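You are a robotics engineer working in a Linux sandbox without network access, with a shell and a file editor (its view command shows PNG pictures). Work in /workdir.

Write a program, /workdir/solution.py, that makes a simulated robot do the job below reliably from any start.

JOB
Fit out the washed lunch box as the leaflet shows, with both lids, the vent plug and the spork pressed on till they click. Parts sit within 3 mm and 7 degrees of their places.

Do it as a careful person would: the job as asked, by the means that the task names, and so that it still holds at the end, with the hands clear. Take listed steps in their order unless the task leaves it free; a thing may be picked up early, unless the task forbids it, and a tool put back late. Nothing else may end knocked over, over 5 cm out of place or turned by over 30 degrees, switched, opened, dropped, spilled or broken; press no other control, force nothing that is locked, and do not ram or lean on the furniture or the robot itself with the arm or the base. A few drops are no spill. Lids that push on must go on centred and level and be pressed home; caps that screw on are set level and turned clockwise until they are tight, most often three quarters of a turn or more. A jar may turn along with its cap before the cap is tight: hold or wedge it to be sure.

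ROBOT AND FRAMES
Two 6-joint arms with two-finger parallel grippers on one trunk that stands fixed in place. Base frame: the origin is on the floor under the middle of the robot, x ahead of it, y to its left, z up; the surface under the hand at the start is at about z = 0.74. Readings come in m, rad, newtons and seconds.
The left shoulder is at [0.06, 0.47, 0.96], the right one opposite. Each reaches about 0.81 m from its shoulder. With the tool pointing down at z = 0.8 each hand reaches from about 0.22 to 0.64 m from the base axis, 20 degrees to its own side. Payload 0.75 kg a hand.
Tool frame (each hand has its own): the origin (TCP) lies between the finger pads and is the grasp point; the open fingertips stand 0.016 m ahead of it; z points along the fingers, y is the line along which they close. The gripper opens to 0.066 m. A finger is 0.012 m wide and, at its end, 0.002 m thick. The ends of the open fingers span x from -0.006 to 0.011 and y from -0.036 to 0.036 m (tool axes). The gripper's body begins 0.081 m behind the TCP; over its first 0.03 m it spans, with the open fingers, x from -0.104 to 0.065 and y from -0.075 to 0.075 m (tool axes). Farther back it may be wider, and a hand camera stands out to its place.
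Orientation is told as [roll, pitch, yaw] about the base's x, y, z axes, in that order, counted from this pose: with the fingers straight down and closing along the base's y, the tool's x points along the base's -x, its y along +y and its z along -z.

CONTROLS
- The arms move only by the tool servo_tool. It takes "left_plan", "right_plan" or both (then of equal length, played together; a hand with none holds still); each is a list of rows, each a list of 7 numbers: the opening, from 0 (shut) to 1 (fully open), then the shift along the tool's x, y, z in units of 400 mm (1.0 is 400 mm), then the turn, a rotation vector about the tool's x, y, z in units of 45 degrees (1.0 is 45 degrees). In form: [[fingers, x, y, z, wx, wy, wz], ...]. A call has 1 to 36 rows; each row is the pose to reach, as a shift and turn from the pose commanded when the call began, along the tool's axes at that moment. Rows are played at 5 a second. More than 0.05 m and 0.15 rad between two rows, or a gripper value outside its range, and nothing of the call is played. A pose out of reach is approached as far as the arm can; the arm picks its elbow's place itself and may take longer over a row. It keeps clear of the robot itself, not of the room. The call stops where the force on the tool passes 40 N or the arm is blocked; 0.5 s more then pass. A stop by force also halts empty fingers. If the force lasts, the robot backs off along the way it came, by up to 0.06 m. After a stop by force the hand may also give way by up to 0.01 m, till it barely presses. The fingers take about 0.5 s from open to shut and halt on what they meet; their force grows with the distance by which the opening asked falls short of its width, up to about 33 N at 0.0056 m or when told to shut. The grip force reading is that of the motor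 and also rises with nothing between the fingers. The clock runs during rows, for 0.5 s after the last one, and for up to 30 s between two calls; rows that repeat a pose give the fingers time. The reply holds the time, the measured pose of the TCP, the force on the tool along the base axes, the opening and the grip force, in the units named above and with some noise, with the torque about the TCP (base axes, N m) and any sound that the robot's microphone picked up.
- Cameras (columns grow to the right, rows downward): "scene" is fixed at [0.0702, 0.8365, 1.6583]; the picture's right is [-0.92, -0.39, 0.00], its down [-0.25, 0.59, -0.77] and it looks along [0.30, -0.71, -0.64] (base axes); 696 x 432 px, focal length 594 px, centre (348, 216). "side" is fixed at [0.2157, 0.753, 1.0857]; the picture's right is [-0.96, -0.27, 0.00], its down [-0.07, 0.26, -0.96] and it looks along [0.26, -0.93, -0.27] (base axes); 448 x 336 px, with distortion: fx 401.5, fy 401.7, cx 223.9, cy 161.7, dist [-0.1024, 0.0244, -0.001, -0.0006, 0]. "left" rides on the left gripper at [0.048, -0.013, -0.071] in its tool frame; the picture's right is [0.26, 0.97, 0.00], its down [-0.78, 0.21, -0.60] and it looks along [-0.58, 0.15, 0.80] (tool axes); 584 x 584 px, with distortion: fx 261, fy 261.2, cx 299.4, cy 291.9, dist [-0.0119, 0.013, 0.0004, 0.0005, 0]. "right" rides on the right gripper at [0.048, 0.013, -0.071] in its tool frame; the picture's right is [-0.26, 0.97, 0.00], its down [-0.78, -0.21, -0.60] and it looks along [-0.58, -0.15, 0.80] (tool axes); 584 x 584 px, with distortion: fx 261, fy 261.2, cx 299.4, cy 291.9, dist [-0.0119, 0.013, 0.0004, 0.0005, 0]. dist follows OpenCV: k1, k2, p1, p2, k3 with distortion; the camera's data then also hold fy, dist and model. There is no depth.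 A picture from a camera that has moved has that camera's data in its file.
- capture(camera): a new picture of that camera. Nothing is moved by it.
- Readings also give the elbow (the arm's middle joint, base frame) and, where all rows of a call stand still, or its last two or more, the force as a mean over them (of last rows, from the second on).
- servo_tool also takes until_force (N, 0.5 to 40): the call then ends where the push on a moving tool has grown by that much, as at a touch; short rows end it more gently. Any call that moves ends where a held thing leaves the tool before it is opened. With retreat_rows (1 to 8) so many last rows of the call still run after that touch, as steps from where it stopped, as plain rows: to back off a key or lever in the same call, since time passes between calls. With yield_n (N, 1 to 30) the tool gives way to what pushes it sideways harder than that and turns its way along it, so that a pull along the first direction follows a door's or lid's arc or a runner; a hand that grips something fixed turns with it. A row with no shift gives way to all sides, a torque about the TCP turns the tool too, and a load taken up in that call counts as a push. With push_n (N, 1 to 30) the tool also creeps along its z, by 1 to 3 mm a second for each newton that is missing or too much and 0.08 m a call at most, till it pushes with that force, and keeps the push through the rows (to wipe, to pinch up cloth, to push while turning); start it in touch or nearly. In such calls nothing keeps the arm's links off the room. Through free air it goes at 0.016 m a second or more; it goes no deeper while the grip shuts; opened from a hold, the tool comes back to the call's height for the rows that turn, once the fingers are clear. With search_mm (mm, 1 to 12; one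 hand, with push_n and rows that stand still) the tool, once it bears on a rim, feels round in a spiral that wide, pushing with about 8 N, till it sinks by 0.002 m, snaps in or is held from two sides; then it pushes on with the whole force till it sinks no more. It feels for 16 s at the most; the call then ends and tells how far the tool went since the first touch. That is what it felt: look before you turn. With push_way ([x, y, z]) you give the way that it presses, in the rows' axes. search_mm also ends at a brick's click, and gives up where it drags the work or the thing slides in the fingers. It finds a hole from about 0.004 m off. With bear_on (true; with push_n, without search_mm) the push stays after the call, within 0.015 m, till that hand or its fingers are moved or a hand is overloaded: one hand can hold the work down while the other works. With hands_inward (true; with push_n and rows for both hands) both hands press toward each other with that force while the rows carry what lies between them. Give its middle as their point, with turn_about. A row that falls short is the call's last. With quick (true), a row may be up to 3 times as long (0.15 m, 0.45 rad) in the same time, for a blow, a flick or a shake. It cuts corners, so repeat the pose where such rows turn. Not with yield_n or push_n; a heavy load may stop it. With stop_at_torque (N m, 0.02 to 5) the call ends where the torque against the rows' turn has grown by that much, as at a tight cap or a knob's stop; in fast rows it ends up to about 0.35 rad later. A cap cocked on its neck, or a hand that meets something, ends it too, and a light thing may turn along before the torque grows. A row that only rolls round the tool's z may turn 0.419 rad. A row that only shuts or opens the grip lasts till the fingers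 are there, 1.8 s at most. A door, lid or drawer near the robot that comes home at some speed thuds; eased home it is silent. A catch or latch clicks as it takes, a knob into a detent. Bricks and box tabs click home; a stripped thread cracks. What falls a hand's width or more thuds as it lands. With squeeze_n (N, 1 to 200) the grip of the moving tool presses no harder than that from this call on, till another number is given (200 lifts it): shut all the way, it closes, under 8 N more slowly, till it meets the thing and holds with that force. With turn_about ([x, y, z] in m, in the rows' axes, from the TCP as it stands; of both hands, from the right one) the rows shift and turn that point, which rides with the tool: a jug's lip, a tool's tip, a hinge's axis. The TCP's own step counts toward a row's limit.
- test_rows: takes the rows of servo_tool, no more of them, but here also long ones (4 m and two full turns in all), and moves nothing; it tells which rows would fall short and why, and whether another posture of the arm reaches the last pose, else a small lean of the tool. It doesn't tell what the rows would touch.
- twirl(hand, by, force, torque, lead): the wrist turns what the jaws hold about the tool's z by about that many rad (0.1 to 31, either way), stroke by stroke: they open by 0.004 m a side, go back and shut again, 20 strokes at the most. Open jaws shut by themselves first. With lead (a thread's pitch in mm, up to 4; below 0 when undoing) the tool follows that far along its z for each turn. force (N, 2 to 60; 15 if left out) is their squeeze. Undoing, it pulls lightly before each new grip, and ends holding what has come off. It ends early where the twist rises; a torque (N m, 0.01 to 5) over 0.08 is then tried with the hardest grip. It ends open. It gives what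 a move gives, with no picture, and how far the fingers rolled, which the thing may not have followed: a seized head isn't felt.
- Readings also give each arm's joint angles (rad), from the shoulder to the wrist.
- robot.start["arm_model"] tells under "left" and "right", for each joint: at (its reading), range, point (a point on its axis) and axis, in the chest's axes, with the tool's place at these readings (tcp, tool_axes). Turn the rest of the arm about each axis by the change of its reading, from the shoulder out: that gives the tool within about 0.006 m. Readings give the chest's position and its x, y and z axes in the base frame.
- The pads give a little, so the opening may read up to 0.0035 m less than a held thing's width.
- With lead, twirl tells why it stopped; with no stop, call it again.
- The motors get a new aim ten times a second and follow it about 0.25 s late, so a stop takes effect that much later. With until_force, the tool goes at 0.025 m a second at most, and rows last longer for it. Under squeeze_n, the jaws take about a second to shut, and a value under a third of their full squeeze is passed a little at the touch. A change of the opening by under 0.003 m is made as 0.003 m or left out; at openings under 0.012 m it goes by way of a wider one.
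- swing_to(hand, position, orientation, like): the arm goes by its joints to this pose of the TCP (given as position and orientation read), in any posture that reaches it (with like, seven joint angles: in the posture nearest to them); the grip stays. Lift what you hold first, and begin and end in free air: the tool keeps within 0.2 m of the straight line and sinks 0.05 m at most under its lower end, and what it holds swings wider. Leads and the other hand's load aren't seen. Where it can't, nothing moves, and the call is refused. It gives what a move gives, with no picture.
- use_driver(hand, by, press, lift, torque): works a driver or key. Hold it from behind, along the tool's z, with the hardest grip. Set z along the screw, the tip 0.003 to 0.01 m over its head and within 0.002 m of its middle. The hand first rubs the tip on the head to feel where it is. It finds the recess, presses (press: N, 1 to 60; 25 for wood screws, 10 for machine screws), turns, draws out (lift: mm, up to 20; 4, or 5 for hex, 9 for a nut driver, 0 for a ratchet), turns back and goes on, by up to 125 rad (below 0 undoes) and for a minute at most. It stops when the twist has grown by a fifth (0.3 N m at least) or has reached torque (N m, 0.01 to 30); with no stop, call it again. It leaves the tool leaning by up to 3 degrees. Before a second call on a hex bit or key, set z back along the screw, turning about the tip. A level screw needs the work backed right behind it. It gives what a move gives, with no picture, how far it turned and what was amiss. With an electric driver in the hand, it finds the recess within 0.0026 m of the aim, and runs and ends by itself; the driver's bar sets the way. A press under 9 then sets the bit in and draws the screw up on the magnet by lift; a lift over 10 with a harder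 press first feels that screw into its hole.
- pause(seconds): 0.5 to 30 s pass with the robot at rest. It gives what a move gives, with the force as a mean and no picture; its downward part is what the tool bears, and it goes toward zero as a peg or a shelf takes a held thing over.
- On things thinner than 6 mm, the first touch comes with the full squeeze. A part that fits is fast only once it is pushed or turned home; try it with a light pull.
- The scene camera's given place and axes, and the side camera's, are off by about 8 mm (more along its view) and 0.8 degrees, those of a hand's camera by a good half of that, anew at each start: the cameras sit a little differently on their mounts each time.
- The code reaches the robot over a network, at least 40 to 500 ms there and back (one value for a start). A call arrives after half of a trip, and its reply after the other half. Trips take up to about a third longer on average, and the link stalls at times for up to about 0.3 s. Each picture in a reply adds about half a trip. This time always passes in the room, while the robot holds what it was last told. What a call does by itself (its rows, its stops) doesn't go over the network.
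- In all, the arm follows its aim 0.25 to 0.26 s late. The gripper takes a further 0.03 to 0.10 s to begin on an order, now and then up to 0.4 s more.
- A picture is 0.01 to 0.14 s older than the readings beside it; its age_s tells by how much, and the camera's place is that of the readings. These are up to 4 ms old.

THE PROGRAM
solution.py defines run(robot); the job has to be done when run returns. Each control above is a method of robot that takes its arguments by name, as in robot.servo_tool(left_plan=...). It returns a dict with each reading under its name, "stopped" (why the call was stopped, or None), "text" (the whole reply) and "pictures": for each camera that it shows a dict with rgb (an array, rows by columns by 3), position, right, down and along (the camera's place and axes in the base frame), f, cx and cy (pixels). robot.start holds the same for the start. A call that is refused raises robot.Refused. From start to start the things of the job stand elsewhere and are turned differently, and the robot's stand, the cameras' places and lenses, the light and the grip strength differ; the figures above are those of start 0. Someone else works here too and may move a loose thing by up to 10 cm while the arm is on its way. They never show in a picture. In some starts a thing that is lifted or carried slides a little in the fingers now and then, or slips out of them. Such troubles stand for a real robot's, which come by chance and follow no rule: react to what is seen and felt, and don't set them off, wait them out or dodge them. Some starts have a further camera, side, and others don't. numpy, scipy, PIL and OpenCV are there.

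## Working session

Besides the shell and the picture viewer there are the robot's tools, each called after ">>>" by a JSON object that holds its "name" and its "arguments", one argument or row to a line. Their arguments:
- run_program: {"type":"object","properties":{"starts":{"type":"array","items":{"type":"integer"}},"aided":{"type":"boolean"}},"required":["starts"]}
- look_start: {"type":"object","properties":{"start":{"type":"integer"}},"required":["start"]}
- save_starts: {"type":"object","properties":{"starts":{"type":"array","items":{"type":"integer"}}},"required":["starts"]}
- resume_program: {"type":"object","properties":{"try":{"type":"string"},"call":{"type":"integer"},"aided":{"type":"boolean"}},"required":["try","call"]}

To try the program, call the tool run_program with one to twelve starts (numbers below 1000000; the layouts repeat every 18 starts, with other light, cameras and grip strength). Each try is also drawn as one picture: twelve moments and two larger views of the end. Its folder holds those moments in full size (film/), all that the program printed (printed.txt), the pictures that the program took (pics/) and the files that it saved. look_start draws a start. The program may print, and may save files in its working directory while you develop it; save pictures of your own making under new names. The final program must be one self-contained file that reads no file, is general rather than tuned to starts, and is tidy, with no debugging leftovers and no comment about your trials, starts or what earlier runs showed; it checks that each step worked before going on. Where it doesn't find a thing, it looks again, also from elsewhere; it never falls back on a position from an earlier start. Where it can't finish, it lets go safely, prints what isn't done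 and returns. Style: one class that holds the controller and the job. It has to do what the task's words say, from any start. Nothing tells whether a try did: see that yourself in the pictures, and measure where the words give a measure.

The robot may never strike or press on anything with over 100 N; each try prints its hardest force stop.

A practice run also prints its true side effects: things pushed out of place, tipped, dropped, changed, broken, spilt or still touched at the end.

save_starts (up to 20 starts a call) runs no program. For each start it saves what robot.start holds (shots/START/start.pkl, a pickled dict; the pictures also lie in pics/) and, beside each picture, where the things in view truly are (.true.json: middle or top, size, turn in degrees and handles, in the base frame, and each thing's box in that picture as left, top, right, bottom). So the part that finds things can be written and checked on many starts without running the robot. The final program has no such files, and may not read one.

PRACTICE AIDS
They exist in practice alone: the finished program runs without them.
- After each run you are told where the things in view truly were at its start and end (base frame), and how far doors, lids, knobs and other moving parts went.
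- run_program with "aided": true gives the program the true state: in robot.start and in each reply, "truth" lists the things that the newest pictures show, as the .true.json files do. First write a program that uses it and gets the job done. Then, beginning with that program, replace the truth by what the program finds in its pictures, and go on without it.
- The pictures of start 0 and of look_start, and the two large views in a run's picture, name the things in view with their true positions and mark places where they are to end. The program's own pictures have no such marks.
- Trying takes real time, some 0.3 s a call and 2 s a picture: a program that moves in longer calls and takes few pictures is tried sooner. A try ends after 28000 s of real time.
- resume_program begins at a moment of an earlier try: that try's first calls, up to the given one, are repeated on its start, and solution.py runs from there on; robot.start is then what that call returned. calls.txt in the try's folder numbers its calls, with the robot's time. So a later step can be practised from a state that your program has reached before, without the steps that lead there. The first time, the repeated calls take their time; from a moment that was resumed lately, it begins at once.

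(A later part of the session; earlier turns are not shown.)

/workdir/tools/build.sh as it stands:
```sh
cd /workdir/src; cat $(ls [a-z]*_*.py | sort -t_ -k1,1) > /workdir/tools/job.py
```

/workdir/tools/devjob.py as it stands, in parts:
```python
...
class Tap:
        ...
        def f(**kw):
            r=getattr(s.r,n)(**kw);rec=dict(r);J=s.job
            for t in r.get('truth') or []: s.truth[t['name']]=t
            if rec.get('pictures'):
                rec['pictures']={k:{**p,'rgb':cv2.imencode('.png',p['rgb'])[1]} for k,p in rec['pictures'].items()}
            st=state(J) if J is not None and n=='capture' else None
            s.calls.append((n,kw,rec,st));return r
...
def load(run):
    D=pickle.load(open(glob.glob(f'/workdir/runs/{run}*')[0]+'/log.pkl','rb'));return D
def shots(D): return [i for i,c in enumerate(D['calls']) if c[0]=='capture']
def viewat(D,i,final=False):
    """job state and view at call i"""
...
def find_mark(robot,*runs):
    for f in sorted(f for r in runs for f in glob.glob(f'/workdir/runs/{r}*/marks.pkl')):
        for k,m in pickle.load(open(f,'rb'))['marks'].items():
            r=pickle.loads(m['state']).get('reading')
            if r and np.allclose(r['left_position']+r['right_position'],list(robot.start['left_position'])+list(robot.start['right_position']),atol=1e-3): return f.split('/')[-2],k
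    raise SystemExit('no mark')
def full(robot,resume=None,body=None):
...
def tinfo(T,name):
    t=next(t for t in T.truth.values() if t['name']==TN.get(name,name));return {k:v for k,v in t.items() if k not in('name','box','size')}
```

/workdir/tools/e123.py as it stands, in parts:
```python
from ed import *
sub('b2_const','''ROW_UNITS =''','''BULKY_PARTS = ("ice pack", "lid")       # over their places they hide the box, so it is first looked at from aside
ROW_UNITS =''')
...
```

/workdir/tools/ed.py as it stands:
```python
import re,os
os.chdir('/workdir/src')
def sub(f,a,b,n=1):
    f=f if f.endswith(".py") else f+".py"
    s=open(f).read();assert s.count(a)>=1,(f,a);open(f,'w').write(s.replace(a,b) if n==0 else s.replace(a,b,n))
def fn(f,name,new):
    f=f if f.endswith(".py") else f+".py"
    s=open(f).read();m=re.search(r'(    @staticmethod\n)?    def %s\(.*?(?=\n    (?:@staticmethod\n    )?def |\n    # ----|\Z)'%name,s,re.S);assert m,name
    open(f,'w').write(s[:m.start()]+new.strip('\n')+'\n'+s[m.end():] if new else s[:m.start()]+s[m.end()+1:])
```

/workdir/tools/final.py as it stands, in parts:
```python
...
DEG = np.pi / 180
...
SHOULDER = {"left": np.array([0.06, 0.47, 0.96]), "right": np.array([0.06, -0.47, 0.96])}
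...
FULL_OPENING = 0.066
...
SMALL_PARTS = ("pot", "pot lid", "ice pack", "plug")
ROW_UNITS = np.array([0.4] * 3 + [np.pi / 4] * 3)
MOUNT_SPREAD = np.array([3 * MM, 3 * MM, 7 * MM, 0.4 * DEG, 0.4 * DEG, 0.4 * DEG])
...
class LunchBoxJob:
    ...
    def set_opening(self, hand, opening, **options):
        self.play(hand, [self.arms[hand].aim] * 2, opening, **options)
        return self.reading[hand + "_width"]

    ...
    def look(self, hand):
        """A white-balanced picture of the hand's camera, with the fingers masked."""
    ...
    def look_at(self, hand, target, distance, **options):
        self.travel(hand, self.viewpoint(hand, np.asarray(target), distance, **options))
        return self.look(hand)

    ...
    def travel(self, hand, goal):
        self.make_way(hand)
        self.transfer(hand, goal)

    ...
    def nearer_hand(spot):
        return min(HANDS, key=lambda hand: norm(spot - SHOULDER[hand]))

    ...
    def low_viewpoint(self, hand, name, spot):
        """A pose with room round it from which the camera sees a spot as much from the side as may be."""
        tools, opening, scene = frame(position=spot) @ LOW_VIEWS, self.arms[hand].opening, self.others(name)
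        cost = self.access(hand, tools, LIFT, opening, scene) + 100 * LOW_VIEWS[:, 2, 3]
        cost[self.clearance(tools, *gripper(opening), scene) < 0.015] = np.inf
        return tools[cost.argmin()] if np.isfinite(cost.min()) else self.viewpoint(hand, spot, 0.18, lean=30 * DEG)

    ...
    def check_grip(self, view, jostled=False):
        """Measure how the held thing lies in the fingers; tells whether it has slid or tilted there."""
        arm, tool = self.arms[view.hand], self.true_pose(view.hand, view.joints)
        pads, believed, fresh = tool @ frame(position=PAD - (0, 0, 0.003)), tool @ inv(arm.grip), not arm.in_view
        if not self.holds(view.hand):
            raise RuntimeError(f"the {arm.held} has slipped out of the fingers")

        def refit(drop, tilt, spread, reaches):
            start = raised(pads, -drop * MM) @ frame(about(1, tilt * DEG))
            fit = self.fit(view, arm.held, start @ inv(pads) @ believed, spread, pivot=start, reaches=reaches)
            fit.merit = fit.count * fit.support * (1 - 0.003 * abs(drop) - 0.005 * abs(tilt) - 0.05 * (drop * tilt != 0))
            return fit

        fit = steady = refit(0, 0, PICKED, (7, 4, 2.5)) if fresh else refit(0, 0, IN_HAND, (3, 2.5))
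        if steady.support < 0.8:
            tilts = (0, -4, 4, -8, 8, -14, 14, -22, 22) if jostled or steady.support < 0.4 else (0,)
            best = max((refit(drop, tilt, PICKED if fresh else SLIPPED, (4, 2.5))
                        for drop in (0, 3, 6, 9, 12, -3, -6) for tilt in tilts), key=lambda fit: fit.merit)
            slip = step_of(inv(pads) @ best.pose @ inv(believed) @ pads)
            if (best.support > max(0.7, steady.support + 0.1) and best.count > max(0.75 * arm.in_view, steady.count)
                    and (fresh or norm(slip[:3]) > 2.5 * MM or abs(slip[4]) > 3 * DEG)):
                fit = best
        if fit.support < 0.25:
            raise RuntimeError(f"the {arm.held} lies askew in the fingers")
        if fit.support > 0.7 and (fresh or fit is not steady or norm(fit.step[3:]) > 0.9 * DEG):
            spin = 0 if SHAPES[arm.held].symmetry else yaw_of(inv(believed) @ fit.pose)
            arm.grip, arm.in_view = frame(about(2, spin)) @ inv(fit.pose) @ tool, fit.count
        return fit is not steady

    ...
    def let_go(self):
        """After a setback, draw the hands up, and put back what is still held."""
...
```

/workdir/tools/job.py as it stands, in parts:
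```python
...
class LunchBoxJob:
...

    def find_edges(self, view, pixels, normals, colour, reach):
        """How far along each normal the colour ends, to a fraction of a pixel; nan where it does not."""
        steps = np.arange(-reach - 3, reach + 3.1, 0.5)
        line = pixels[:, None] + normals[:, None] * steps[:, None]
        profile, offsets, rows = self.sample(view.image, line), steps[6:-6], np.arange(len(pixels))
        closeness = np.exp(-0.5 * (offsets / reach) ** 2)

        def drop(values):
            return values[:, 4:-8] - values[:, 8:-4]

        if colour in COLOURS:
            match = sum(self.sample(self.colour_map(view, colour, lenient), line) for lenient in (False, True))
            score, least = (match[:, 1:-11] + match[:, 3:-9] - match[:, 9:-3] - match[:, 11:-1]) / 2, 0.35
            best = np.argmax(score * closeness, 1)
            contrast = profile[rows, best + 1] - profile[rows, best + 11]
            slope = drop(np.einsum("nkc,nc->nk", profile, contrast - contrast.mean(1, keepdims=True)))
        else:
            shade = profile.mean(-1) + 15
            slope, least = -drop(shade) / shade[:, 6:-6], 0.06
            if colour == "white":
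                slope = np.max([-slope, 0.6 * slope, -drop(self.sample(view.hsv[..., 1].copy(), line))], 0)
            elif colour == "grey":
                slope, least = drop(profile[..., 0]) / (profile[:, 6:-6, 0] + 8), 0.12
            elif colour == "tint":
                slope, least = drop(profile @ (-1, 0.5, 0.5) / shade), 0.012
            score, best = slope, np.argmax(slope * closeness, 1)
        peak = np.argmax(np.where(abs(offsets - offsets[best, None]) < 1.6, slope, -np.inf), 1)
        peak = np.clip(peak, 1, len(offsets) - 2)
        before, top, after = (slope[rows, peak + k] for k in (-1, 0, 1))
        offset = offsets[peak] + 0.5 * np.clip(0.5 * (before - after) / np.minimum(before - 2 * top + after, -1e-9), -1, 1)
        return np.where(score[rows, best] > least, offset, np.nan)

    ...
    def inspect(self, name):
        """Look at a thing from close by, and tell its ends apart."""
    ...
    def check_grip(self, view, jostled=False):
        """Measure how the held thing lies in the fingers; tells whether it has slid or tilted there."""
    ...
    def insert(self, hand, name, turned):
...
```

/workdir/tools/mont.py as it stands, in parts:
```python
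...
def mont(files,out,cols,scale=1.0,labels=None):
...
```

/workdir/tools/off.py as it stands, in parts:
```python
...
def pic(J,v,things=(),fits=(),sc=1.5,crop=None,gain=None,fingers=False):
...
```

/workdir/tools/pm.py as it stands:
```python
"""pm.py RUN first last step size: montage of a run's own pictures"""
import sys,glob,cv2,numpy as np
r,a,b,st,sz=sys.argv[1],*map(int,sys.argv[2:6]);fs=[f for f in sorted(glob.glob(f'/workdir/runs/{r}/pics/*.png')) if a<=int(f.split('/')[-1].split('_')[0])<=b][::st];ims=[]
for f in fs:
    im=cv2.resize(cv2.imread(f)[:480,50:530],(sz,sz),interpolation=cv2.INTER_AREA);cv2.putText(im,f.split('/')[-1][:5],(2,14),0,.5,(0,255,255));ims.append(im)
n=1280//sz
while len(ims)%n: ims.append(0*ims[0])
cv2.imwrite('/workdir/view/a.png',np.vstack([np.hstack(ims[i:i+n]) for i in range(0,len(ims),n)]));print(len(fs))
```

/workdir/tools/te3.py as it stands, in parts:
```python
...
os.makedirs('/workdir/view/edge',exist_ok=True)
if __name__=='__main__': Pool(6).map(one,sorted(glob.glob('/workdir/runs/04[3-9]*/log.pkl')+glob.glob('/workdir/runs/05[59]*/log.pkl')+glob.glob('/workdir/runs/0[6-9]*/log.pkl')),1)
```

>>> {"name": "resume_program", "arguments": {
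  "try": "058_start54",
  "call": 309,
  "aided": true
}}

```text
start 54: the program ran to its end; ended at 459 s after 1 calls; force stops 0; side effects: lunch pot lid is still touched; picture: runs/061_start54/film.png
truly, at the start (base frame, m): lunch box middle [0.516, -0.016, 0.77], turned 173.0 degrees; dressing pot middle [0.368, 0.209, 0.76], turned 2.0 degrees; long divider middle [0.586, 0.151, 0.774], turned -70.0 degrees; short divider middle [0.547, 0.137, 0.774], turned -70.0 degrees; ice pack middle [0.449, 0.242, 0.751], turned -24.0 degrees; dressing pot lid middle [0.331, 0.022, 0.746], turned 104.0 degrees; lunch box lid middle [0.523, -0.385, 0.757], turned 26.0 degrees; vent plug middle [0.507, -0.121, 0.75], turned -131.0 degrees; spork middle [0.313, -0.211, 0.757], turned -102.0 degrees; spork rest middle [0.314, -0.207, 0.746], turned -102.0 degrees; peg rack middle [0.568, 0.145, 0.755], turned -70.0 degrees
truly, at the end (base frame, m): lunch box middle [0.328, 0.021, 0.77], turned 90.0 degrees; dressing pot middle [0.358, 0.07, 0.764], turned 34.0 degrees; long divider middle [0.586, 0.151, 0.774], turned -70.0 degrees; short divider middle [0.547, 0.137, 0.774], turned -70.0 degrees; ice pack middle [0.449, 0.242, 0.751], turned -24.0 degrees; dressing pot lid middle [0.354, 0.069, 0.796], turned 156.0 degrees; lunch box lid middle [0.523, -0.385, 0.757], turned 26.0 degrees; vent plug middle [0.507, -0.121, 0.75], turned -131.0 degrees; spork middle [0.313, -0.211, 0.757], turned -102.0 degrees; peg rack middle [0.568, 0.145, 0.755], turned -70.0 degrees; spork rest middle [0.314, -0.207, 0.746], turned -102.0 degrees
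{'name': 'lunch box', 'centre': [0.328, 0.021, 0.77], 'size': [0.186, 0.118, 0.06], 'yaw': 90.0, 'tilt': 0, 'foot_top_z': [0.74, 0.8]}
{'name': 'dressing pot', 'centre': [0.358, 0.07, 0.764], 'size': [0.038, 0.038, 0.04], 'yaw': 34.0, 'tilt': 0, 'foot_top_z': [0.744, 0.784]}
{'name': 'dressing pot lid', 'centre': [0.354, 0.069, 0.796], 'size': [0.045, 0.045, 0.012], 'yaw': 156.0, 'tilt': 11, 'foot_top_z': [0.784, 0.808]}
taken
```

```bash
cd /workdir; cat > solution.py <<'E'
import sys; sys.path.insert(0,'/workdir/tools')
from devjob import *
def run(robot):
    print(robot.start['text'][:700]);r=robot.capture(camera='left')
    for t in r['truth']:
        if 'pot' in t['name']: print(t['name'],t['centre'],t['tilt'])
E
cd tools; python pm.py 058_start54 276 340 1 256; grep -n "pot lid" ../runs/060_start54/full.txt | cut -c1-160 | head -20
```

```text
9
3:  box [0. 0. 0.] yaw 0.0;  pot [1.7 3.4 0. ] yaw 0.0;  pot lid [ 0.3 -2.6  0. ] yaw 0.0;  long divider [-2.5  5.2  0. ] yaw -0.0;  short divider [-2.5  2.7  0
5:[84] track pot lid 96 0.98 [-1.9  0.4 -0.2  0.1 -0.1 -0. ] [0.1 0.1 0.6 0.3 0.3 0.9] -0.04 
6:[84] ===== aside pot lid left 0.44 [320. 320. 740.] 0.0 180.0
7:[88] track pot lid 103 0.91 [ 0.   0.   0.  -0.1 -0.   0. ] [0.2 0.1 0.5 0.3 0.3 0.9] -0.09 
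16:[101] grip pot lid 104 0.97 [-0.1  0.1 -0.1  0.  -0.3  0.1] 0.02 
17:[103] grip pot lid 103 0.96 [ 0.   0.   0.   0.2 -0.  -0. ] -0.01 
32:[120] track pot lid 87 0.84 [ 1.3  0.2 -0.8 -0.1 -0.1  0.1] [0.2 0.1 0.5 0.3 0.3 0.9] -0.46 
106:[214] track pot lid 95 0.98 [-0.1 -0.   0.4  0.2 -0.  -0. ] [0.1 0.1 0.6 0.3 0.3 0.9] -0.3 
107:[214] ===== pot lid left 0.51 0.0
108:[218] track pot lid 100 0.9 [ 0.4 -0.6 -0.5 -0.2  0.1  0. ] [0.2 0.1 0.5 0.3 0.3 0.9] -0.39 
117:[231] grip pot lid 105 0.97 [ 0.   0.2  0.6  0.3 -0.2  0.1] -0.09 
118:[233] grip pot lid 88 0.81 [ 0.  -0.   0.1  0.1 -0.  -0. ] -0.12 
127:[239] grip pot lid 80 0.74 [ 0.   0.   0.1  0.1 -0.  -0. ] -0.11 
136:[246] grip pot lid 79 0.72 [-0.1  0.  -0.   0.2 -0.   0. ] -0.07 
147:[253] grip pot lid 67 0.62 [-0.2  0.1  0.1  0.1 -0.  -0. ] -0.19 SLID
155:[260] grip pot lid 73 0.7 [-0.2  0.1  0.1 -0.   0.2  0. ] -0.22 
166:[272] grip pot lid 73 0.7 [-0.2  0.2  0.1  0.  -0.   0. ] -0.29 
175:[278] grip pot lid 74 0.72 [-0.4  0.1  0.2 -0.   0.2 -0. ] -0.46 
182:[283] grip pot lid 70 0.66 [-0.3  0.3  0.3  0.1  0.4 -0. ] -0.62 
192:[291] grip pot lid 79 0.75 [-0.4  0.3  0.2 -0.1  0.3  0.1] -0.47 
```

>>> {"name": "resume_program", "arguments": {
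  "try": "058_start54",
  "call": 299,
  "aided": true
}}

```text
start 54: the program ran to its end; ended at 450 s after 1 calls; force stops 0; side effects: lunch pot lid is still touched; picture: runs/062_start54/film.png
truly, at the start (base frame, m): lunch box middle [0.516, -0.016, 0.77], turned 173.0 degrees; dressing pot middle [0.368, 0.209, 0.76], turned 2.0 degrees; long divider middle [0.586, 0.151, 0.774], turned -70.0 degrees; short divider middle [0.547, 0.137, 0.774], turned -70.0 degrees; ice pack middle [0.449, 0.242, 0.751], turned -24.0 degrees; dressing pot lid middle [0.331, 0.022, 0.746], turned 104.0 degrees; lunch box lid middle [0.523, -0.385, 0.757], turned 26.0 degrees; vent plug middle [0.507, -0.121, 0.75], turned -131.0 degrees; spork middle [0.313, -0.211, 0.757], turned -102.0 degrees; spork rest middle [0.314, -0.207, 0.746], turned -102.0 degrees; peg rack middle [0.568, 0.145, 0.755], turned -70.0 degrees
truly, at the end (base frame, m): lunch box middle [0.328, 0.021, 0.77], turned 90.0 degrees; dressing pot middle [0.358, 0.07, 0.764], turned 34.0 degrees; long divider middle [0.586, 0.151, 0.774], turned -70.0 degrees; short divider middle [0.547, 0.137, 0.774], turned -70.0 degrees; ice pack middle [0.449, 0.242, 0.751], turned -24.0 degrees; dressing pot lid middle [0.355, 0.069, 0.798], turned 156.0 degrees; lunch box lid middle [0.523, -0.385, 0.757], turned 26.0 degrees; vent plug middle [0.507, -0.121, 0.75], turned -131.0 degrees; spork middle [0.313, -0.211, 0.757], turned -102.0 degrees; peg rack middle [0.568, 0.145, 0.755], turned -70.0 degrees; spork rest middle [0.314, -0.207, 0.746], turned -102.0 degrees
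time: 449.3
left_position: [0.3556, 0.0737, 0.8125]
left_orientation: [-0.016, -0.132, 0.085]
left_wrist_force: [-0.7, 0.1, 2.0]
left_moment: [0.02, 0.07, 0.02]
left_width: 0.0442
left_gripper_force: 33.4
left_joint angles: [0.974, 0.623, 0.0, 1.504, -0.133, 0.941, 1.133]
left_elbow: [0.186, 0.285, 1.1691]
right_position: [0.3571, -0.472, 1.0209]
right_orientation: [-0.005, -0.018, -0.019]
right_wrist_force: [-0.8, 0.5, 0.0]
right_moment: [-0.04, 0.0, -0.01]
right_width: 0.066
right_gripper_force: 0.0
right_joint angles: [-0.003, -0.206, 0.0, 1.927, -0.005, 1.403, 0.016]
right_elbow: [0.0569, -0.47, 1.2659]
left joints allow a turn about the tool's z of: [4.189, -1.92]
chest position: [-0.00
dressing pot [0.358, 0.07, 0.764] 0
dressing pot lid [0.355, 0.069, 0.798] 11
```

View /workdir/view/a.png

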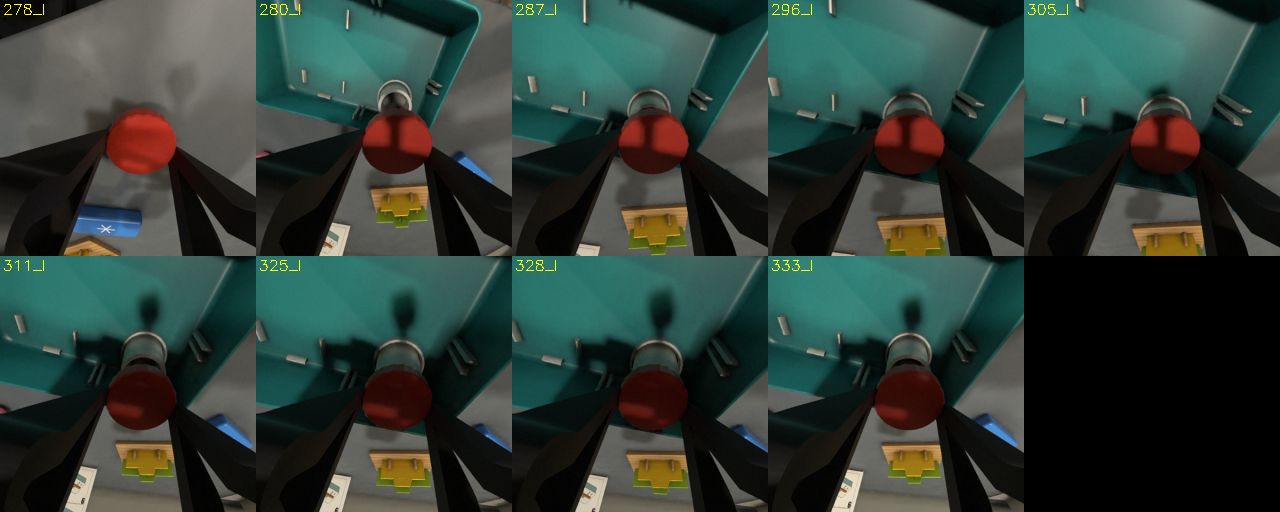

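```bash
cd /workdir/tools; sed -n '135,200p' ../runs/060_start54/full.txt | grep -v "down\|lowered" | cut -c1-140 | head -36; python - <<'E'
from devjob import *
D=load('060_start54');ims=[]
for i in (231,246,253,260):
    J,v,tr=viewat(D,i-1);J.robot=SimpleNamespace(calls=[0]*i);fits=[];f0=J.fit_pieces
    def spy(*a,**k): fits.append(f0(*a,**k));return fits[-1]
    J.fit_pieces=spy;J.check_grip(v,True);print([ (t['centre'],t['tilt']) for t in tr if t['name']=='dressing pot lid'])
    v.image=np.clip(v.image*1.8,0,255);ims.append(pic(J,v,fits=fits[:1],sc=1.6,crop=(280,230,480,420)))
mont(ims,'../view/a.png',4)
E
```

```text
[246]   other 80 0.75 [-0.6  0.4  1.2 -0.  -0.1  0. ]
[246] grip pot lid 79 0.72 [-0.1  0.  -0.   0.2 -0.   0. ] -0.07 
[246] track box 87 0.87 [-0.3  0.3 -0.1 -0.  -0.   0.2] [0.5 0.6 0.6 0.3 0.2 0.2] -0.01 
[246] line up 16.0 [-0.5 -0.2 -1.8 -0.2 -0.1  0.1]
[253]   other 81 0.78 [-1.8  1.  -2.3 -0.  13.9 -0. ]
[253] grip pot lid 67 0.62 [-0.2  0.1  0.1  0.1 -0.  -0. ] -0.19 SLID
[253] sunk 4.98 [ 1.4 -0.8  3.8  0.  13.9 -0. ]
[253] BLOCKED
[260]   other 83 0.81 [-0.1  0.1 -0.2 -0.   0.7  0. ]
[260] grip pot lid 73 0.7 [-0.2  0.1  0.1 -0.   0.2  0. ] -0.22 
[260] track box 128 0.97 [-1.1 -1.   0.2  0.2  0.2 -0.2] [0.5 0.7 0.6 0.3 0.2 0.2] -0.04 
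[260] line up 35.0 [ 0.7  0.1 -2.  -0.1  0.3 -0.2]
[272]   other 78 0.74 [-0.5  0.3  0.4  0.  -0.1  0. ]
[272] grip pot lid 73 0.7 [-0.2  0.2  0.1  0.  -0.   0. ] -0.29 
[272] track box 86 0.98 [-0.1 -0.4  0.  -0.1 -0.1  0.1] [0.6 0.8 0.5 0.3 0.2 0.3] -0.01 
[272] line up 16.0 [-0.3 -0.5 -1.1 -0.6  0.1 -0.4]
[278]   other 78 0.76 [-0.7  0.3  0.7 -0.   0.2  0. ]
[278] grip pot lid 74 0.72 [-0.4  0.1  0.2 -0.   0.2 -0. ] -0.46 
[278] sunk 7.84 [ 0.8 -1.1  7.5  0.7 -0.1 -0.1]
[278] BLOCKED
[283]   other 83 0.81 [-0.3  0.1 -0.1 -0.   1.2  0. ]
[283] grip pot lid 70 0.66 [-0.3  0.3  0.3  0.1  0.4 -0. ] -0.62 
[283] track box 129 0.97 [-0.9 -0.1 -0.3  0.1  0.  -0.4] [0.5 0.7 0.6 0.3 0.2 0.2] -0.05 
[283] line up 35.0 [-0.1 -0.6 -1.4 -1.4 -0.4 -0.6]
[291]   other 87 0.84 [-0.4  0.3  0.1 -0.   0.9  0. ]
[291] grip pot lid 79 0.75 [-0.4  0.3  0.2 -0.1  0.3  0.1] -0.47 
[291] track box 87 0.96 [-0.2 -1.1  0.5 -0.   0.   0.3] [0.6 0.8 0.5 0.3 0.2 0.3] -0.0 
[291] line up 16.0 [ 1.4  0.  -0.2 -2.1 -0.8  0.4]
[231] grip pot lid 105 0.97 [ 0.   0.2  0.6  0.3 -0.2  0.1] -0.09 
[([0.324, 0.315, 0.776], 0)]
[246]   other 80 0.75 [-0.6  0.4  1.2 -0.  -0.1  0. ]
[246] grip pot lid 79 0.72 [-0.1  0.  -0.   0.2 -0.   0. ] -0.07 
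[([0.357, 0.07, 0.8], 0)]
[253]   other 81 0.78 [-1.8  1.  -2.3 -0.  13.9 -0. ]
[253] grip pot lid 67 0.62 [-0.2  0.1  0.1  0.1 -0.  -0. ] -0.19 SLID
[([0.358, 0.067, 0.783], 0)]
[260]   other 83 0.81 [-0.1  0.1 -0.2 -0.   0.7  0. ]
[260] grip pot lid 73 0.7 [-0.2  0.1  0.1 -0.   0.2  0. ] -0.22 
[([0.356, 0.067, 0.816], 14)]
```

View /workdir/view/a.png

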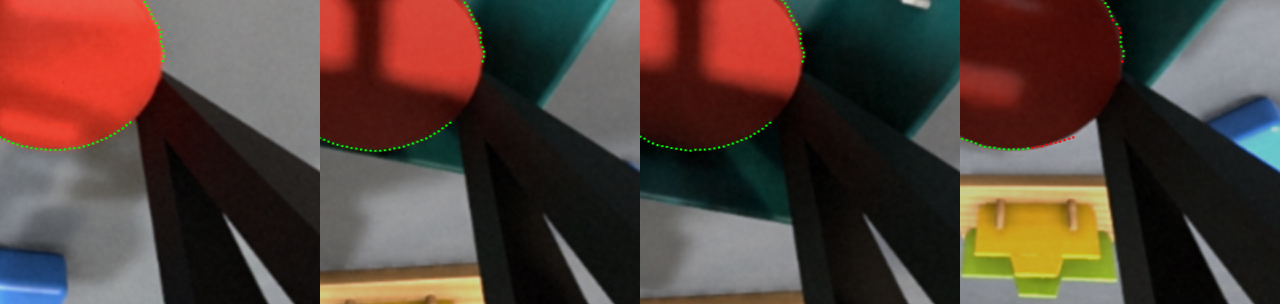

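```bash
cd /workdir/tools; cat > g7.py <<'E'
from devjob import *
D=load(sys.argv[1]);ims=[]
import io,contextlib
for i in map(int,sys.argv[2:]):
    J,v,tr=viewat(D,i-1);J.robot=SimpleNamespace(calls=[0]*i);fits=[];f0=J.fit_pieces
    def spy(*a,**k): fits.append(f0(*a,**k));return fits[-1]
    J.fit_pieces=spy
    with contextlib.redirect_stdout(io.StringIO()): J.check_grip(v,True)
    v.image=np.clip(v.image*1.8,0,255);ims.append(pic(J,v,fits=fits[:1],sc=2,crop=(235,180,395,350)))
mont(ims,'../view/a.png',4)
E
python g7.py 060_start54 231 233 246 253
```

```text
(no output)
```

View /workdir/view/a.png

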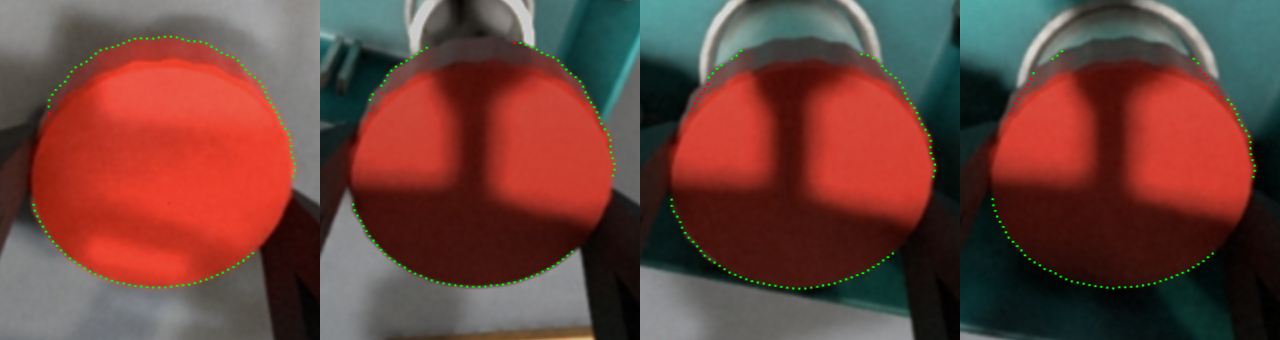

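```bash
cd /workdir/tools; grep -c "grip pot lid.*SLID" ../runs/0[3-6]*/full.txt | grep -v ":0" | tr '\n' ' '; cat > g8.py <<'E'
from devjob import *
import io,contextlib,inspect,textwrap,job
from multiprocessing import Pool
src=textwrap.dedent(inspect.getsource(LunchBoxJob.find_edges))
def variant(least):
    s=src.replace('if colour in COLOURS:','if colour in COLOURS and colour!="red":').replace('        elif colour == "tint":','        elif colour=="red":\n            slope,least=drop(profile@(1,-.5,-.5)/shade),%g\n        elif colour == "tint":'%least);g=dict(vars(job));exec(s,g);return g['find_edges']
V=[LunchBoxJob.find_edges,variant(.06),variant(.12)]
def one(f):
    D=pickle.load(open(f,'rb'));out=[]
    for i in shots(D):
        st=pickle.loads(D['calls'][i][3]);h=D['calls'][i][1]['camera']
        if st['arms'][h].held!='pot lid': continue
        row=[]
        for fe in V:
            J,v,tr=viewat(D,i);J.robot=SimpleNamespace(calls=[0]*i);fits=[];f0=J.fit_pieces;J.find_edges=fe.__get__(J);fresh=not J.arms[h].in_view
            def spy(*a,**k): fits.append(f0(*a,**k));return fits[-1]
            J.fit_pieces=spy
            try:
                with contextlib.redirect_stdout(io.StringIO()): sl=J.check_grip(v,True)
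            except RuntimeError: sl=2
            row.append(np.r_[fits[0].support,sl,fresh,fits[0].step/ROW6,fits[0].bleed])
        out.append((f.split('/')[-2],i+1,np.array(row)))
    return out
if __name__=='__main__':
    R=sum(Pool(2).map(one,sorted(glob.glob('/workdir/runs/04[357]*/log.pkl')+glob.glob('/workdir/runs/060*/log.pkl')),1),[]);A=np.array([r[2] for r in R]);np.set_printoptions(precision=2)
    print(len(R));print('support pct',np.percentile(A[...,0],[0,2,10,50],axis=0).T);print('slid',(A[...,1]>0).sum(0))
    fr=A[:,0,2]>0;d=A[fr,1,3:]-A[fr,0,3:];print('fresh diff mean',d.mean(0),'sd',d.std(0));print('fresh sd',A[fr][...,3:].std(0));print('later sd',A[~fr][...,3:].std(0))
    for r in R:
        if r[2][:,1].any() or r[2][1,0]<.8: print(r[0],r[1],r[2][:,0],r[2][:,1])
E
time python g8.py
```

```text
../runs/047_start45/full.txt:1 ../runs/047_start49/full.txt:1 ../runs/060_start54/full.txt:3 207
support pct [[0.1  0.6  0.7  0.92]
 [0.09 0.24 0.66 0.79]
 [0.09 0.23 0.63 0.79]]
slid [ 5 28 28]
fresh diff mean [ 0.01 -0.02  0.07 -0.3   0.02 -0.03 -0.01] sd [0.12 0.12 0.33 0.45 0.31 0.14 0.07]
fresh sd [[0.25 0.24 0.32 0.22 0.23 0.16 0.07]
 [0.3  0.27 0.46 0.51 0.36 0.2  0.1 ]
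 [0.3  0.27 0.47 0.51 0.36 0.2  0.1 ]]
later sd [[0.32 0.09 0.25 0.14 0.13 0.03 0.24]
 [0.29 0.2  0.29 0.2  0.16 0.04 0.33]
 [0.29 0.21 0.28 0.2  0.16 0.04 0.32]]
043_start21 351 [0.85 0.74 0.73] [0. 0. 0.]
043_start21 364 [0.77 0.79 0.79] [0. 0. 0.]
043_start22 147 [0.88 0.74 0.74] [0. 0. 0.]
043_start22 152 [0.88 0.65 0.65] [0. 0. 0.]
043_start22 155 [0.89 0.78 0.78] [0. 0. 0.]
043_start23 415 [0.88 0.69 0.67] [0. 0. 1.]
043_start23 419 [0.71 0.63 0.61] [0. 0. 0.]
043_start23 426 [0.7  0.72 0.68] [0. 0. 0.]
043_start24 193 [0.81 0.79 0.74] [0. 0. 0.]
043_start25 213 [0.97 0.78 0.78] [0. 0. 0.]
043_start25 219 [0.96 0.69 0.69] [0. 0. 0.]
043_start25 225 [0.96 0.78 0.78] [0. 0. 0.]
043_start26 257 [0.89 0.7  0.7 ] [0. 0. 0.]
043_start26 259 [0.85 0.77 0.74] [0. 0. 0.]
043_start26 264 [0.87 0.71 0.73] [0. 0. 0.]
043_start26 267 [0.8  0.72 0.72] [0. 0. 0.]
043_start26 278 [0.65 0.72 0.71] [0. 0. 0.]
045_start27 269 [0.86 0.71 0.65] [0. 0. 1.]
045_start27 275 [0.77 0.62 0.57] [0. 1. 0.]
045_start27 278 [0.68 0.76 0.73] [0. 0. 0.]
045_start27 290 [0.67 0.78 0.72] [0. 0. 0.]
045_start28 262 [0.93 0.77 0.77] [0. 0. 0.]
045_start28 265 [0.93 0.79 0.79] [0. 1. 1.]
045_start28 272 [0.7  0.69 0.68] [0. 0. 0.]
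045_start29 239 [0.78 0.76 0.77] [0. 0. 0.]
045_start29 248 [0.69 0.71 0.71] [0. 0. 0.]
045_start30 166 [0.88 0.78 0.79] [0. 0. 0.]
045_start30 174 [0.75 0.7  0.68] [0. 0. 0.]
045_start31 298 [0.97 0.78 0.78] [0. 0. 0.]
045_start31 303 [0.88 0.78 0.78] [0. 0. 0.]
045_start31 312 [0.65 0.63 0.6 ] [0. 0. 0.]
045_start32 153 [0.77 0.7  0.7 ] [0. 0. 0.]
045_start32 159 [0.74 0.64 0.62] [0. 0. 1.]
045_start32 168 [0.68 0.73 0.65] [0. 0. 0.]
045_start32 176 [0.63 0.76 0.61] [0. 0. 1.]
045_start33 198 [0.6  0.58 0.56] [0. 0. 0.]
045_start34 237 [0.71 0.71 0.7 ] [0. 0. 0.]
045_start35 284 [0.95 0.65 0.65] [0. 1. 1.]
045_start36 247 [0.92 0.77 0.76] [0. 0. 0.]
045_start38 283 [0.96 0.67 0.67] [0. 1. 1.]
045_start38 290 [0.87 0.74 0.74] [0. 1. 1.]
045_start38 303 [0.79 0.69 0.69] [0. 1. 1.]
047_start39 221 [0.91 0.67 0.67] [0. 0. 0.]
047_start39 227 [0.93 0.66 0.66] [0. 0. 0.]
047_start39 236 [0.84 0.79 0.78] [0. 0. 0.]
047_start40 159 [0.95 0.77 0.77] [0. 0. 0.]
047_start40 167 [0.87 0.79 0.78] [0. 0. 0.]
047_start41 190 [0.96 0.77 0.77] [0. 0. 0.]
047_start41 195 [0.96 0.75 0.75] [0. 1. 1.]
047_start41 201 [0.73 0.78 0.78] [0. 0. 0.]
047_start41 209 [0.61 0.65 0.64] [0. 0. 0.]
047_start42 171 [0.93 0.5  0.44] [0. 1. 1.]
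047_start42 177 [0.92 0.09 0.09] [0. 1. 1.]
047_start42 180 [0.9  0.18 0.14] [0. 1. 1.]
047_start42 188 [0.87 0.2  0.13] [0. 1. 1.]
047_start43 212 [0.94 0.79 0.79] [0. 0. 0.]
047_start43 214 [0.9  0.73 0.71] [0. 0. 0.]
047_start43 220 [0.85 0.73 0.72] [0. 0. 0.]
047_start43 224 [0.75 0.71 0.69] [0. 0. 0.]
047_start43 231 [0.72 0.74 0.69] [0. 0. 1.]
047_start44 261 [0.96 0.74 0.74] [0. 0. 0.]
047_start44 269 [0.91 0.73 0.73] [0. 1. 1.]
047_start44 279 [0.89 0.73 0.7 ] [0. 0. 1.]
047_start44 286 [0.76 0.69 0.64] [0. 0. 0.]
047_start45 342 [0.24 0.22 0.21] [1. 1. 1.]
047_start45 356 [0.74 0.66 0.57] [0. 1. 1.]
047_start45 363 [0.69 0.61 0.63] [0. 0. 0.]
047_start46 109 [0.94 0.72 0.71] [0. 1. 1.]
047_start46 267 [0.92 0.76 0.76] [0. 0. 0.]
047_start46 290 [0.75 0.74 0.73] [0. 0. 0.]
047_start47 113 [0.98 0.78 0.78] [0. 0. 1.]
047_start47 253 [0.89 0.74 0.74] [0. 1. 1.]
047_start47 261 [0.78 0.67 0.68] [0. 1. 0.]
047_start47 269 [0.73 0.67 0.6 ] [0. 0. 0.]
047_start48 157 [0.92 0.74 0.74] [0. 0. 0.]
047_start48 164 [0.83 0.76 0.76] [0. 0. 0.]
047_start48 172 [0.76 0.7  0.7 ] [0. 0. 0.]
047_start49 251 [0.1  0.19 0.13] [1. 1. 1.]
047_start49 284 [0.79 0.74 0.74] [0. 1. 0.]
047_start49 290 [0.83 0.74 0.72] [0. 0. 0.]
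047_start49 301 [0.81 0.78 0.77] [0. 0. 0.]
047_start50 152 [0.87 0.77 0.69] [0. 0. 0.]
047_start50 155 [0.73 0.79 0.79] [0. 0. 0.]
060_start54 233 [0.81 0.75 0.72] [0. 0. 0.]
060_start54 239 [0.74 0.62 0.63] [0. 1. 0.]
060_start54 246 [0.72 0.74 0.72] [0. 0. 0.]
060_start54 253 [0.62 0.79 0.7 ] [1. 0. 0.]
060_start54 260 [0.7  0.66 0.65] [0. 0. 0.]
060_start54 272 [0.7  0.61 0.61] [0. 1. 1.]
060_start54 278 [0.72 0.62 0.62] [0. 1. 1.]
060_start54 283 [0.66 0.69 0.68] [0. 0. 0.]
060_start54 291 [0.75 0.7  0.7 ] [0. 1. 0.]
060_start54 302 [0.4  0.37 0.36] [1. 1. 1.]
060_start54 308 [0.57 0.67 0.67] [1. 0. 0.]
060_start54 313 [0.98 0.75 0.74] [0. 0. 0.]
060_start54 316 [0.89 0.69 0.68] [0. 1. 0.]
060_start55 223 [0.69 0.67 0.66] [0. 0. 0.]
060_start55 228 [0.64 0.61 0.58] [0. 0. 0.]
060_start55 235 [0.66 0.67 0.61] [0. 0. 0.]
060_start55 247 [0.7  0.75 0.7 ] [0. 0. 0.]
060_start56 132 [0.8  0.62 0.42] [0. 1. 1.]
060_start56 257 [0.95 0.79 0.79] [0. 0. 0.]
060_start56 259 [0.92 0.71 0.71] [0. 0. 0.]
060_start56 264 [0.88 0.69 0.69] [0. 1. 0.]
060_start56 279 [0.71 0.68 0.65] [0. 1. 1.]
real	1m21.451s
user	2m33.289s
sys	0m1.504s
```

```bash
cd /workdir/tools; python - <<'E'
s=open('g8.py').read()
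s=s.replace("V=[LunchBoxJob.find_edges,variant(.06),variant(.12)]","""def both(least):
    r=variant(least)
    def f(self,view,pixels,normals,colour,reach):
        a=LunchBoxJob.find_edges(self,view,pixels,normals,colour,reach)
        return np.where(np.isnan(a),r(self,view,pixels,normals,colour,reach),a) if colour=='red' else a
    return f
V=[LunchBoxJob.find_edges,both(.04),both(.1)]""").replace("if r[2][:,1].any() or r[2][1,0]<.8:","if r[2][:,1].any() or r[2][1,0]<.7:")
open('g8.py','w').write(s)
E
python g8.py | head -40; grep -A3 -B2 "grip pot lid.*SLID" ../runs/047_start4[59]/full.txt ../runs/060_start54/full.txt -h | grep -E "other|SLID|sunk" | cut -c1-100
```

```text
207
support pct [[0.1  0.6  0.7  0.92]
 [0.19 0.61 0.73 0.92]
 [0.15 0.62 0.72 0.92]]
slid [5 8 7]
fresh diff mean [0. 0. 0. 0. 0. 0. 0.] sd [0. 0. 0. 0. 0. 0. 0.]
fresh sd [[0.25 0.24 0.32 0.22 0.23 0.16 0.07]
 [0.25 0.24 0.32 0.22 0.23 0.16 0.07]
 [0.25 0.24 0.32 0.22 0.23 0.16 0.07]]
later sd [[0.32 0.09 0.25 0.14 0.13 0.03 0.24]
 [0.32 0.09 0.24 0.14 0.13 0.03 0.24]
 [0.32 0.09 0.25 0.14 0.13 0.03 0.24]]
043_start26 278 [0.65 0.68 0.66] [0. 0. 0.]
045_start28 272 [0.7 0.7 0.7] [0. 0. 0.]
045_start31 312 [0.65 0.66 0.65] [0. 0. 0.]
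045_start33 198 [0.6 0.6 0.6] [0. 1. 0.]
047_start41 209 [0.61 0.69 0.65] [0. 0. 0.]
047_start45 342 [0.24 0.19 0.18] [1. 1. 1.]
047_start45 356 [0.74 0.74 0.74] [0. 1. 1.]
047_start45 363 [0.69 0.69 0.69] [0. 0. 0.]
047_start49 251 [0.1  0.26 0.15] [1. 1. 1.]
060_start54 253 [0.62 0.85 0.84] [1. 0. 0.]
060_start54 272 [0.7 0.7 0.7] [0. 1. 1.]
060_start54 278 [0.72 0.73 0.73] [0. 1. 0.]
060_start54 283 [0.66 0.66 0.66] [0. 0. 0.]
060_start54 302 [0.4  0.42 0.42] [1. 1. 1.]
060_start54 308 [0.57 0.61 0.62] [1. 1. 1.]
060_start55 228 [0.64 0.64 0.64] [0. 0. 0.]
060_start56 132 [0.8  0.86 0.79] [0. 0. 1.]
060_start56 279 [0.71 0.69 0.71] [0. 0. 0.]
[342]   other 93 0.98 [ 0.6 -0.2  5.1  0.  -0.1  0. ]
[342] grip pot lid 23 0.24 [ 0.9 -0.4  0.4 -0.1  0.   0. ] -0.14 SLID
[251]   other 93 0.98 [ 3.2 -0.1  3.6 -0.   1.   0. ]
[251] grip pot lid 9 0.1 [-0.1 -0.1 -0.2 -0.1 -0.2  0. ] 0.42 SLID
[253]   other 81 0.78 [-1.8  1.  -2.3 -0.  13.9 -0. ]
[253] grip pot lid 67 0.62 [-0.2  0.1  0.1  0.1 -0.  -0. ] -0.19 SLID
[253] sunk 4.98 [ 1.4 -0.8  3.8  0.  13.9 -0. ]
[302]   other 78 0.77 [-0.8  0.2  0.1  0.   5.   0. ]
[302] grip pot lid 42 0.4 [-0.2  0.2  0.6  0.1  0.6 -0. ] -0.75 SLID
[302] sunk 6.98 [ 1.7 -0.3  5.8  1.7  5.6  0.3]
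[308]   other 95 0.89 [  1.8  -0.9   3.4  -0.  -11.    0. ]
[308] grip pot lid 58 0.57 [ 0.   0.2  0.3 -0.1  0.3  0. ] -0.5 SLID
```

```bash
cd /workdir; for f in runs/04[357]*/full.txt runs/060*/full.txt; do grep -B1 "SLID" $f | grep -v "^--" | paste - - | sed "s#^#$(echo $f | cut -d/ -f2) #" ; done | sed -E 's/ +/ /g; s/\[[0-9]+\] other//; s/\t/ /; s/grip //; s/ \[[^]]*\] -?[0-9.]+ SLID//' | cut -c1-110
```

```text
045_start27  71 0.89 [-0.1 0.5 -7.6 0.9 0.1 0.7] [187] box 60 0.68
045_start27  72 0.8 [ 1.2 -0.8 6.7 -0.2 0.8 -0.2] [189] box 55 0.7
045_start27  203 0.86 [ 0.5 -0. 5.4 -0. -0.6 -0.2] [486] ice pack 120 0.49
045_start27  353 0.88 [ 0.1 -0.1 5. -0.1 -0.3 0.1] [528] lid 163 0.41
045_start28  296 0.73 [ 0.5 -0. 3.4 0. 0.2 -0.1] [437] lid 230 0.57
045_start28  110 0.71 [-1.1 0.7 -2.9 0.5 -2.8 -1.4] [533] spork 81 0.52
045_start29  154 0.84 [ 0.2 0.1 2.6 0. -3. 0.1] [150] box 123 0.64
045_start32  96 0.7 [ 1.6 -0.4 -5.3 -0.1 0.2 -0.1] [215] long divider 78 0.6
045_start32  420 0.75 [ 0.6 -0.1 5.3 0.2 -0.2 -0. ] [374] lid 95 0.18
045_start33  36 0.88 [-0.2 0. 0.9 -0. 3.4 0. ] [448] plug 30 0.77
045_start35  93 0.74 [ 0.2 -0. 0.5 0.1 0.8 -0. ] [205] pot 81 0.64
045_start35  146 0.92 [-0.8 0. 2.7 -0.1 -2. 0.2] [566] spork 107 0.68
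045_start38  28 0.88 [-3.8 -0.1 -5.1 0. -8. 0. ] [565] plug 0 0.0
045_start38  26 0.87 [ 0.1 0.1 -0. 0. 4.5 -0. ] [570] plug 17 0.52
047_start42  387 0.75 [ 1.5 -0.1 7.5 -0.1 -0.9 0. ] [379] lid 67 0.14
047_start45  93 0.98 [ 0.6 -0.2 5.1 0. -0.1 0. ] [342] pot lid 23 0.24
047_start45  178 0.95 [-0.1 0.2 5.3 -0. -0.3 0. ] [508] ice pack 148 0.77
047_start45  332 0.82 [ 0.4 -0. 6.3 0. -0.3 -0. ] [558] lid 51 0.13
047_start49  93 0.98 [ 3.2 -0.1 3.6 -0. 1. 0. ] [251] pot lid 9 0.1
047_start49  258 0.96 [ 0. -0.2 -0.5 -0.1 -0.3 0.1] [440] ice pack 199 0.75
047_start49  251 0.94 [-0.2 -0.2 -0.4 -0.2 -0.3 -0.1] [478] ice pack 201 0.76
060_start54  81 0.78 [-1.8 1. -2.3 -0. 13.9 -0. ] [253] pot lid 67 0.62
060_start54  78 0.77 [-0.8 0.2 0.1 0. 5. 0. ] [302] pot lid 42 0.4
060_start54  95 0.89 [ 1.8 -0.9 3.4 -0. -11. 0. ] [308] pot lid 58 0.57
060_start54  149 0.88 [-0.3 -0.5 4.4 -0. -0.4 0.3] [607] spork 129 0.77
060_start55  225 0.88 [ 0.1 0.1 -0.9 0.5 -0.1 0. ] [463] ice pack 193 0.76
060_start56  375 0.86 [ 0.6 -0.1 5.2 -0. 0. -0. ] [494] lid 138 0.33
```

```bash
cd /workdir; cat > tools/e124.py <<'E'
from ed import *
sub('f_hand','''        if steady.support < 0.8:
''','''        if steady.support < (0.5 if arm.held in GLOSSY_PARTS else 0.8):
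''')
sub('b2_const','''ROW_UNITS =''','''GLOSSY_PARTS = ("pot lid",)             # their sides mirror the box, so some of their outline goes missing
ROW_UNITS =''')
E
cd tools; python e124.py; sh build.sh; python clean.py; cp final.py final_063.py; cat crop.py | head -20; cat c2.py; cat > ../solution.py <<'E'
import sys; sys.path.insert(0,'/workdir/tools')
from devjob import *
def body(J,T):
    n=T.marks[max(T.marks)]['label'].split('dropped ')[-1];J.let_go()
    spot=np.array(tinfo(T,n)['centre']);print('NOW',tinfo(T,n))
    hand=J.nearer_hand(spot);J.set_opening(hand,FULL_OPENING)
    for roll in(0,100,-100): J.look_at(hand,spot+(.02,-.03,0),.3,roll=roll*DEG)
    aside=np.cross(spot-SHOULDER[hand],(0,0,1))
    for shift in(-.08,.08): J.look_at(hand,spot+shift*aside/norm(aside),.18)
    J.travel(hand,J.low_viewpoint(hand,n,spot));J.look(hand)
def run(robot): full(robot,find_mark(robot,'055'),body)
E
cp ../solution.py stub_views.py
```

```text
"""crop.py RUN thing size scale calls...: zoomed raw pictures round a thing"""
from devjob import *
D=load(sys.argv[1]);n=sys.argv[2].replace('_',' ');s=int(sys.argv[3]);sc=float(sys.argv[4]);ims=[]
for a in sys.argv[5:]:
    i=min(k+1 for k in shots(D) if k+1>=int(a));J,v,tr=viewat(D,i-1);P=J.scene()[n]
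    c=np.clip(J.project(v,apply(inv(J.camera(v))@P,SHAPES[n].pieces[0].points.mean(0)[None]))[0],s,584-s).astype(int)
    im=pic(J,v,sc=sc,crop=(c[0]-s,c[1]-s,c[0]+s,c[1]+s));cv2.putText(im,str(i),(4,20),0,.7,(0,255,255),2);ims.append(im)
mont(ims,'../view/a.png',4)
"""c2.py size scale RUN:thing:call ... crops round the true place, last capture up to call"""
from devjob import *
size,sc=int(sys.argv[1]),float(sys.argv[2]);ims=[];Ds={}
for a in sys.argv[3:]:
    r,n,c=a.split(':');n=n.replace('_',' ');D=Ds.setdefault(r,None) or load(r);Ds[r]=D
    i=max(k for k in shots(D) if k<int(c));J,v,tr=viewat(D,i)
    t=[t for t in tr if t['name']==TN.get(n,n)][0];x,y=J.project(v,apply(inv(J.camera(v)),np.array([t['centre']])))[0].astype(int)
    im=np.pad(np.clip(v.image,0,255).astype(np.uint8),((size,size),(size,size),(0,0)))[y+size//2:y+size//2+size,x+size//2:x+size//2+size]
    im=cv2.resize(im,None,fx=sc,fy=sc,interpolation=cv2.INTER_CUBIC);cv2.putText(im,f"{r[-2:]} {i+1} t{t['tilt']}",(4,14),0,.45,(0,255,255),1);ims.append(im)
mont(ims,'../view/a.png',4)
```

>>> {"name": "resume_program", "arguments": {
  "try": "055_start0",
  "call": 178,
  "aided": true
}}

```text
start 0: the program ran to its end; ended at 389 s after 15 calls; force stops 0; side effects: none; picture: runs/063_start0/film.png
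truly, at the start (base frame, m): lunch box middle [0.516, -0.016, 0.77], turned 173.0 degrees; dressing pot middle [0.368, 0.209, 0.76], turned 2.0 degrees; long divider middle [0.586, 0.152, 0.774], turned -70.0 degrees; short divider middle [0.547, 0.138, 0.774], turned -70.0 degrees; ice pack middle [0.449, 0.242, 0.751], turned -24.0 degrees; dressing pot lid middle [0.331, 0.022, 0.746], turned 104.0 degrees; lunch box lid middle [0.523, -0.385, 0.757], turned 26.0 degrees; vent plug middle [0.507, -0.121, 0.75], turned -131.0 degrees; spork middle [0.313, -0.211, 0.757], turned -102.0 degrees; spork rest middle [0.314, -0.206, 0.746], turned -102.0 degrees; peg rack middle [0.568, 0.145, 0.755], turned -70.0 degrees
truly, at the end (base frame, m): lunch box middle [0.329, 0.022, 0.77], turned 90.0 degrees; dressing pot middle [0.456, 0.127, 0.759], turned 57.0 degrees; long divider middle [0.586, 0.152, 0.774], turned -70.0 degrees; short divider middle [0.547, 0.138, 0.774], turned -70.0 degrees; ice pack middle [0.449, 0.242, 0.751], turned -24.0 degrees; dressing pot lid middle [0.324, 0.317, 0.746], turned 129.0 degrees; lunch box lid middle [0.523, -0.385, 0.757], turned 26.0 degrees; vent plug middle [0.507, -0.121, 0.75], turned -131.0 degrees; spork middle [0.313, -0.211, 0.757], turned -102.0 degrees; peg rack middle [0.568, 0.145, 0.755], turned -70.0 degrees; spork rest middle [0.314, -0.206, 0.746], turned -102.0 degrees
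```

>>> {"name": "resume_program", "arguments": {
  "try": "055_start2",
  "call": 223,
  "aided": true
}}

```text
start 2: the program ran to its end; ended at 360 s after 15 calls; force stops 0; side effects: none; picture: runs/064_start2/film.png
truly, at the start (base frame, m): lunch box middle [0.607, -0.106, 0.77], turned -121.0 degrees; dressing pot middle [0.376, -0.021, 0.76], turned -137.0 degrees; long divider middle [0.631, 0.086, 0.774], turned -87.0 degrees; short divider middle [0.59, 0.084, 0.774], turned -87.0 degrees; ice pack middle [0.574, 0.25, 0.751], turned -72.0 degrees; dressing pot lid middle [0.398, -0.104, 0.746], turned -46.0 degrees; lunch box lid middle [0.582, -0.369, 0.757], turned -178.0 degrees; vent plug middle [0.406, 0.086, 0.75], turned 156.0 degrees; spork middle [0.427, -0.27, 0.757], turned -71.0 degrees; spork rest middle [0.425, -0.265, 0.746], turned -71.0 degrees
truly, at the end (base frame, m): lunch box middle [0.416, -0.036, 0.77], turned 180.0 degrees; dressing pot middle [0.439, 0.085, 0.759], turned -169.0 degrees; long divider middle [0.593, 0.087, 0.774], turned -72.0 degrees; short divider middle [0.551, 0.082, 0.774], turned -72.0 degrees; ice pack middle [0.574, 0.25, 0.751], turned -72.0 degrees; dressing pot lid middle [0.345, -0.341, 0.746], turned -60.0 degrees; lunch box lid middle [0.582, -0.369, 0.757], turned -178.0 degrees; vent plug middle [0.406, 0.086, 0.75], turned 156.0 degrees; spork middle [0.427, -0.27, 0.757], turned -71.0 degrees; peg rack middle [0.574, 0.082, 0.755], turned -72.0 degrees; spork rest middle [0.425, -0.265, 0.746], turned -71.0 degrees; leaflet middle [0.841, -0.109, 0.873], turned -83.0 degrees
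```

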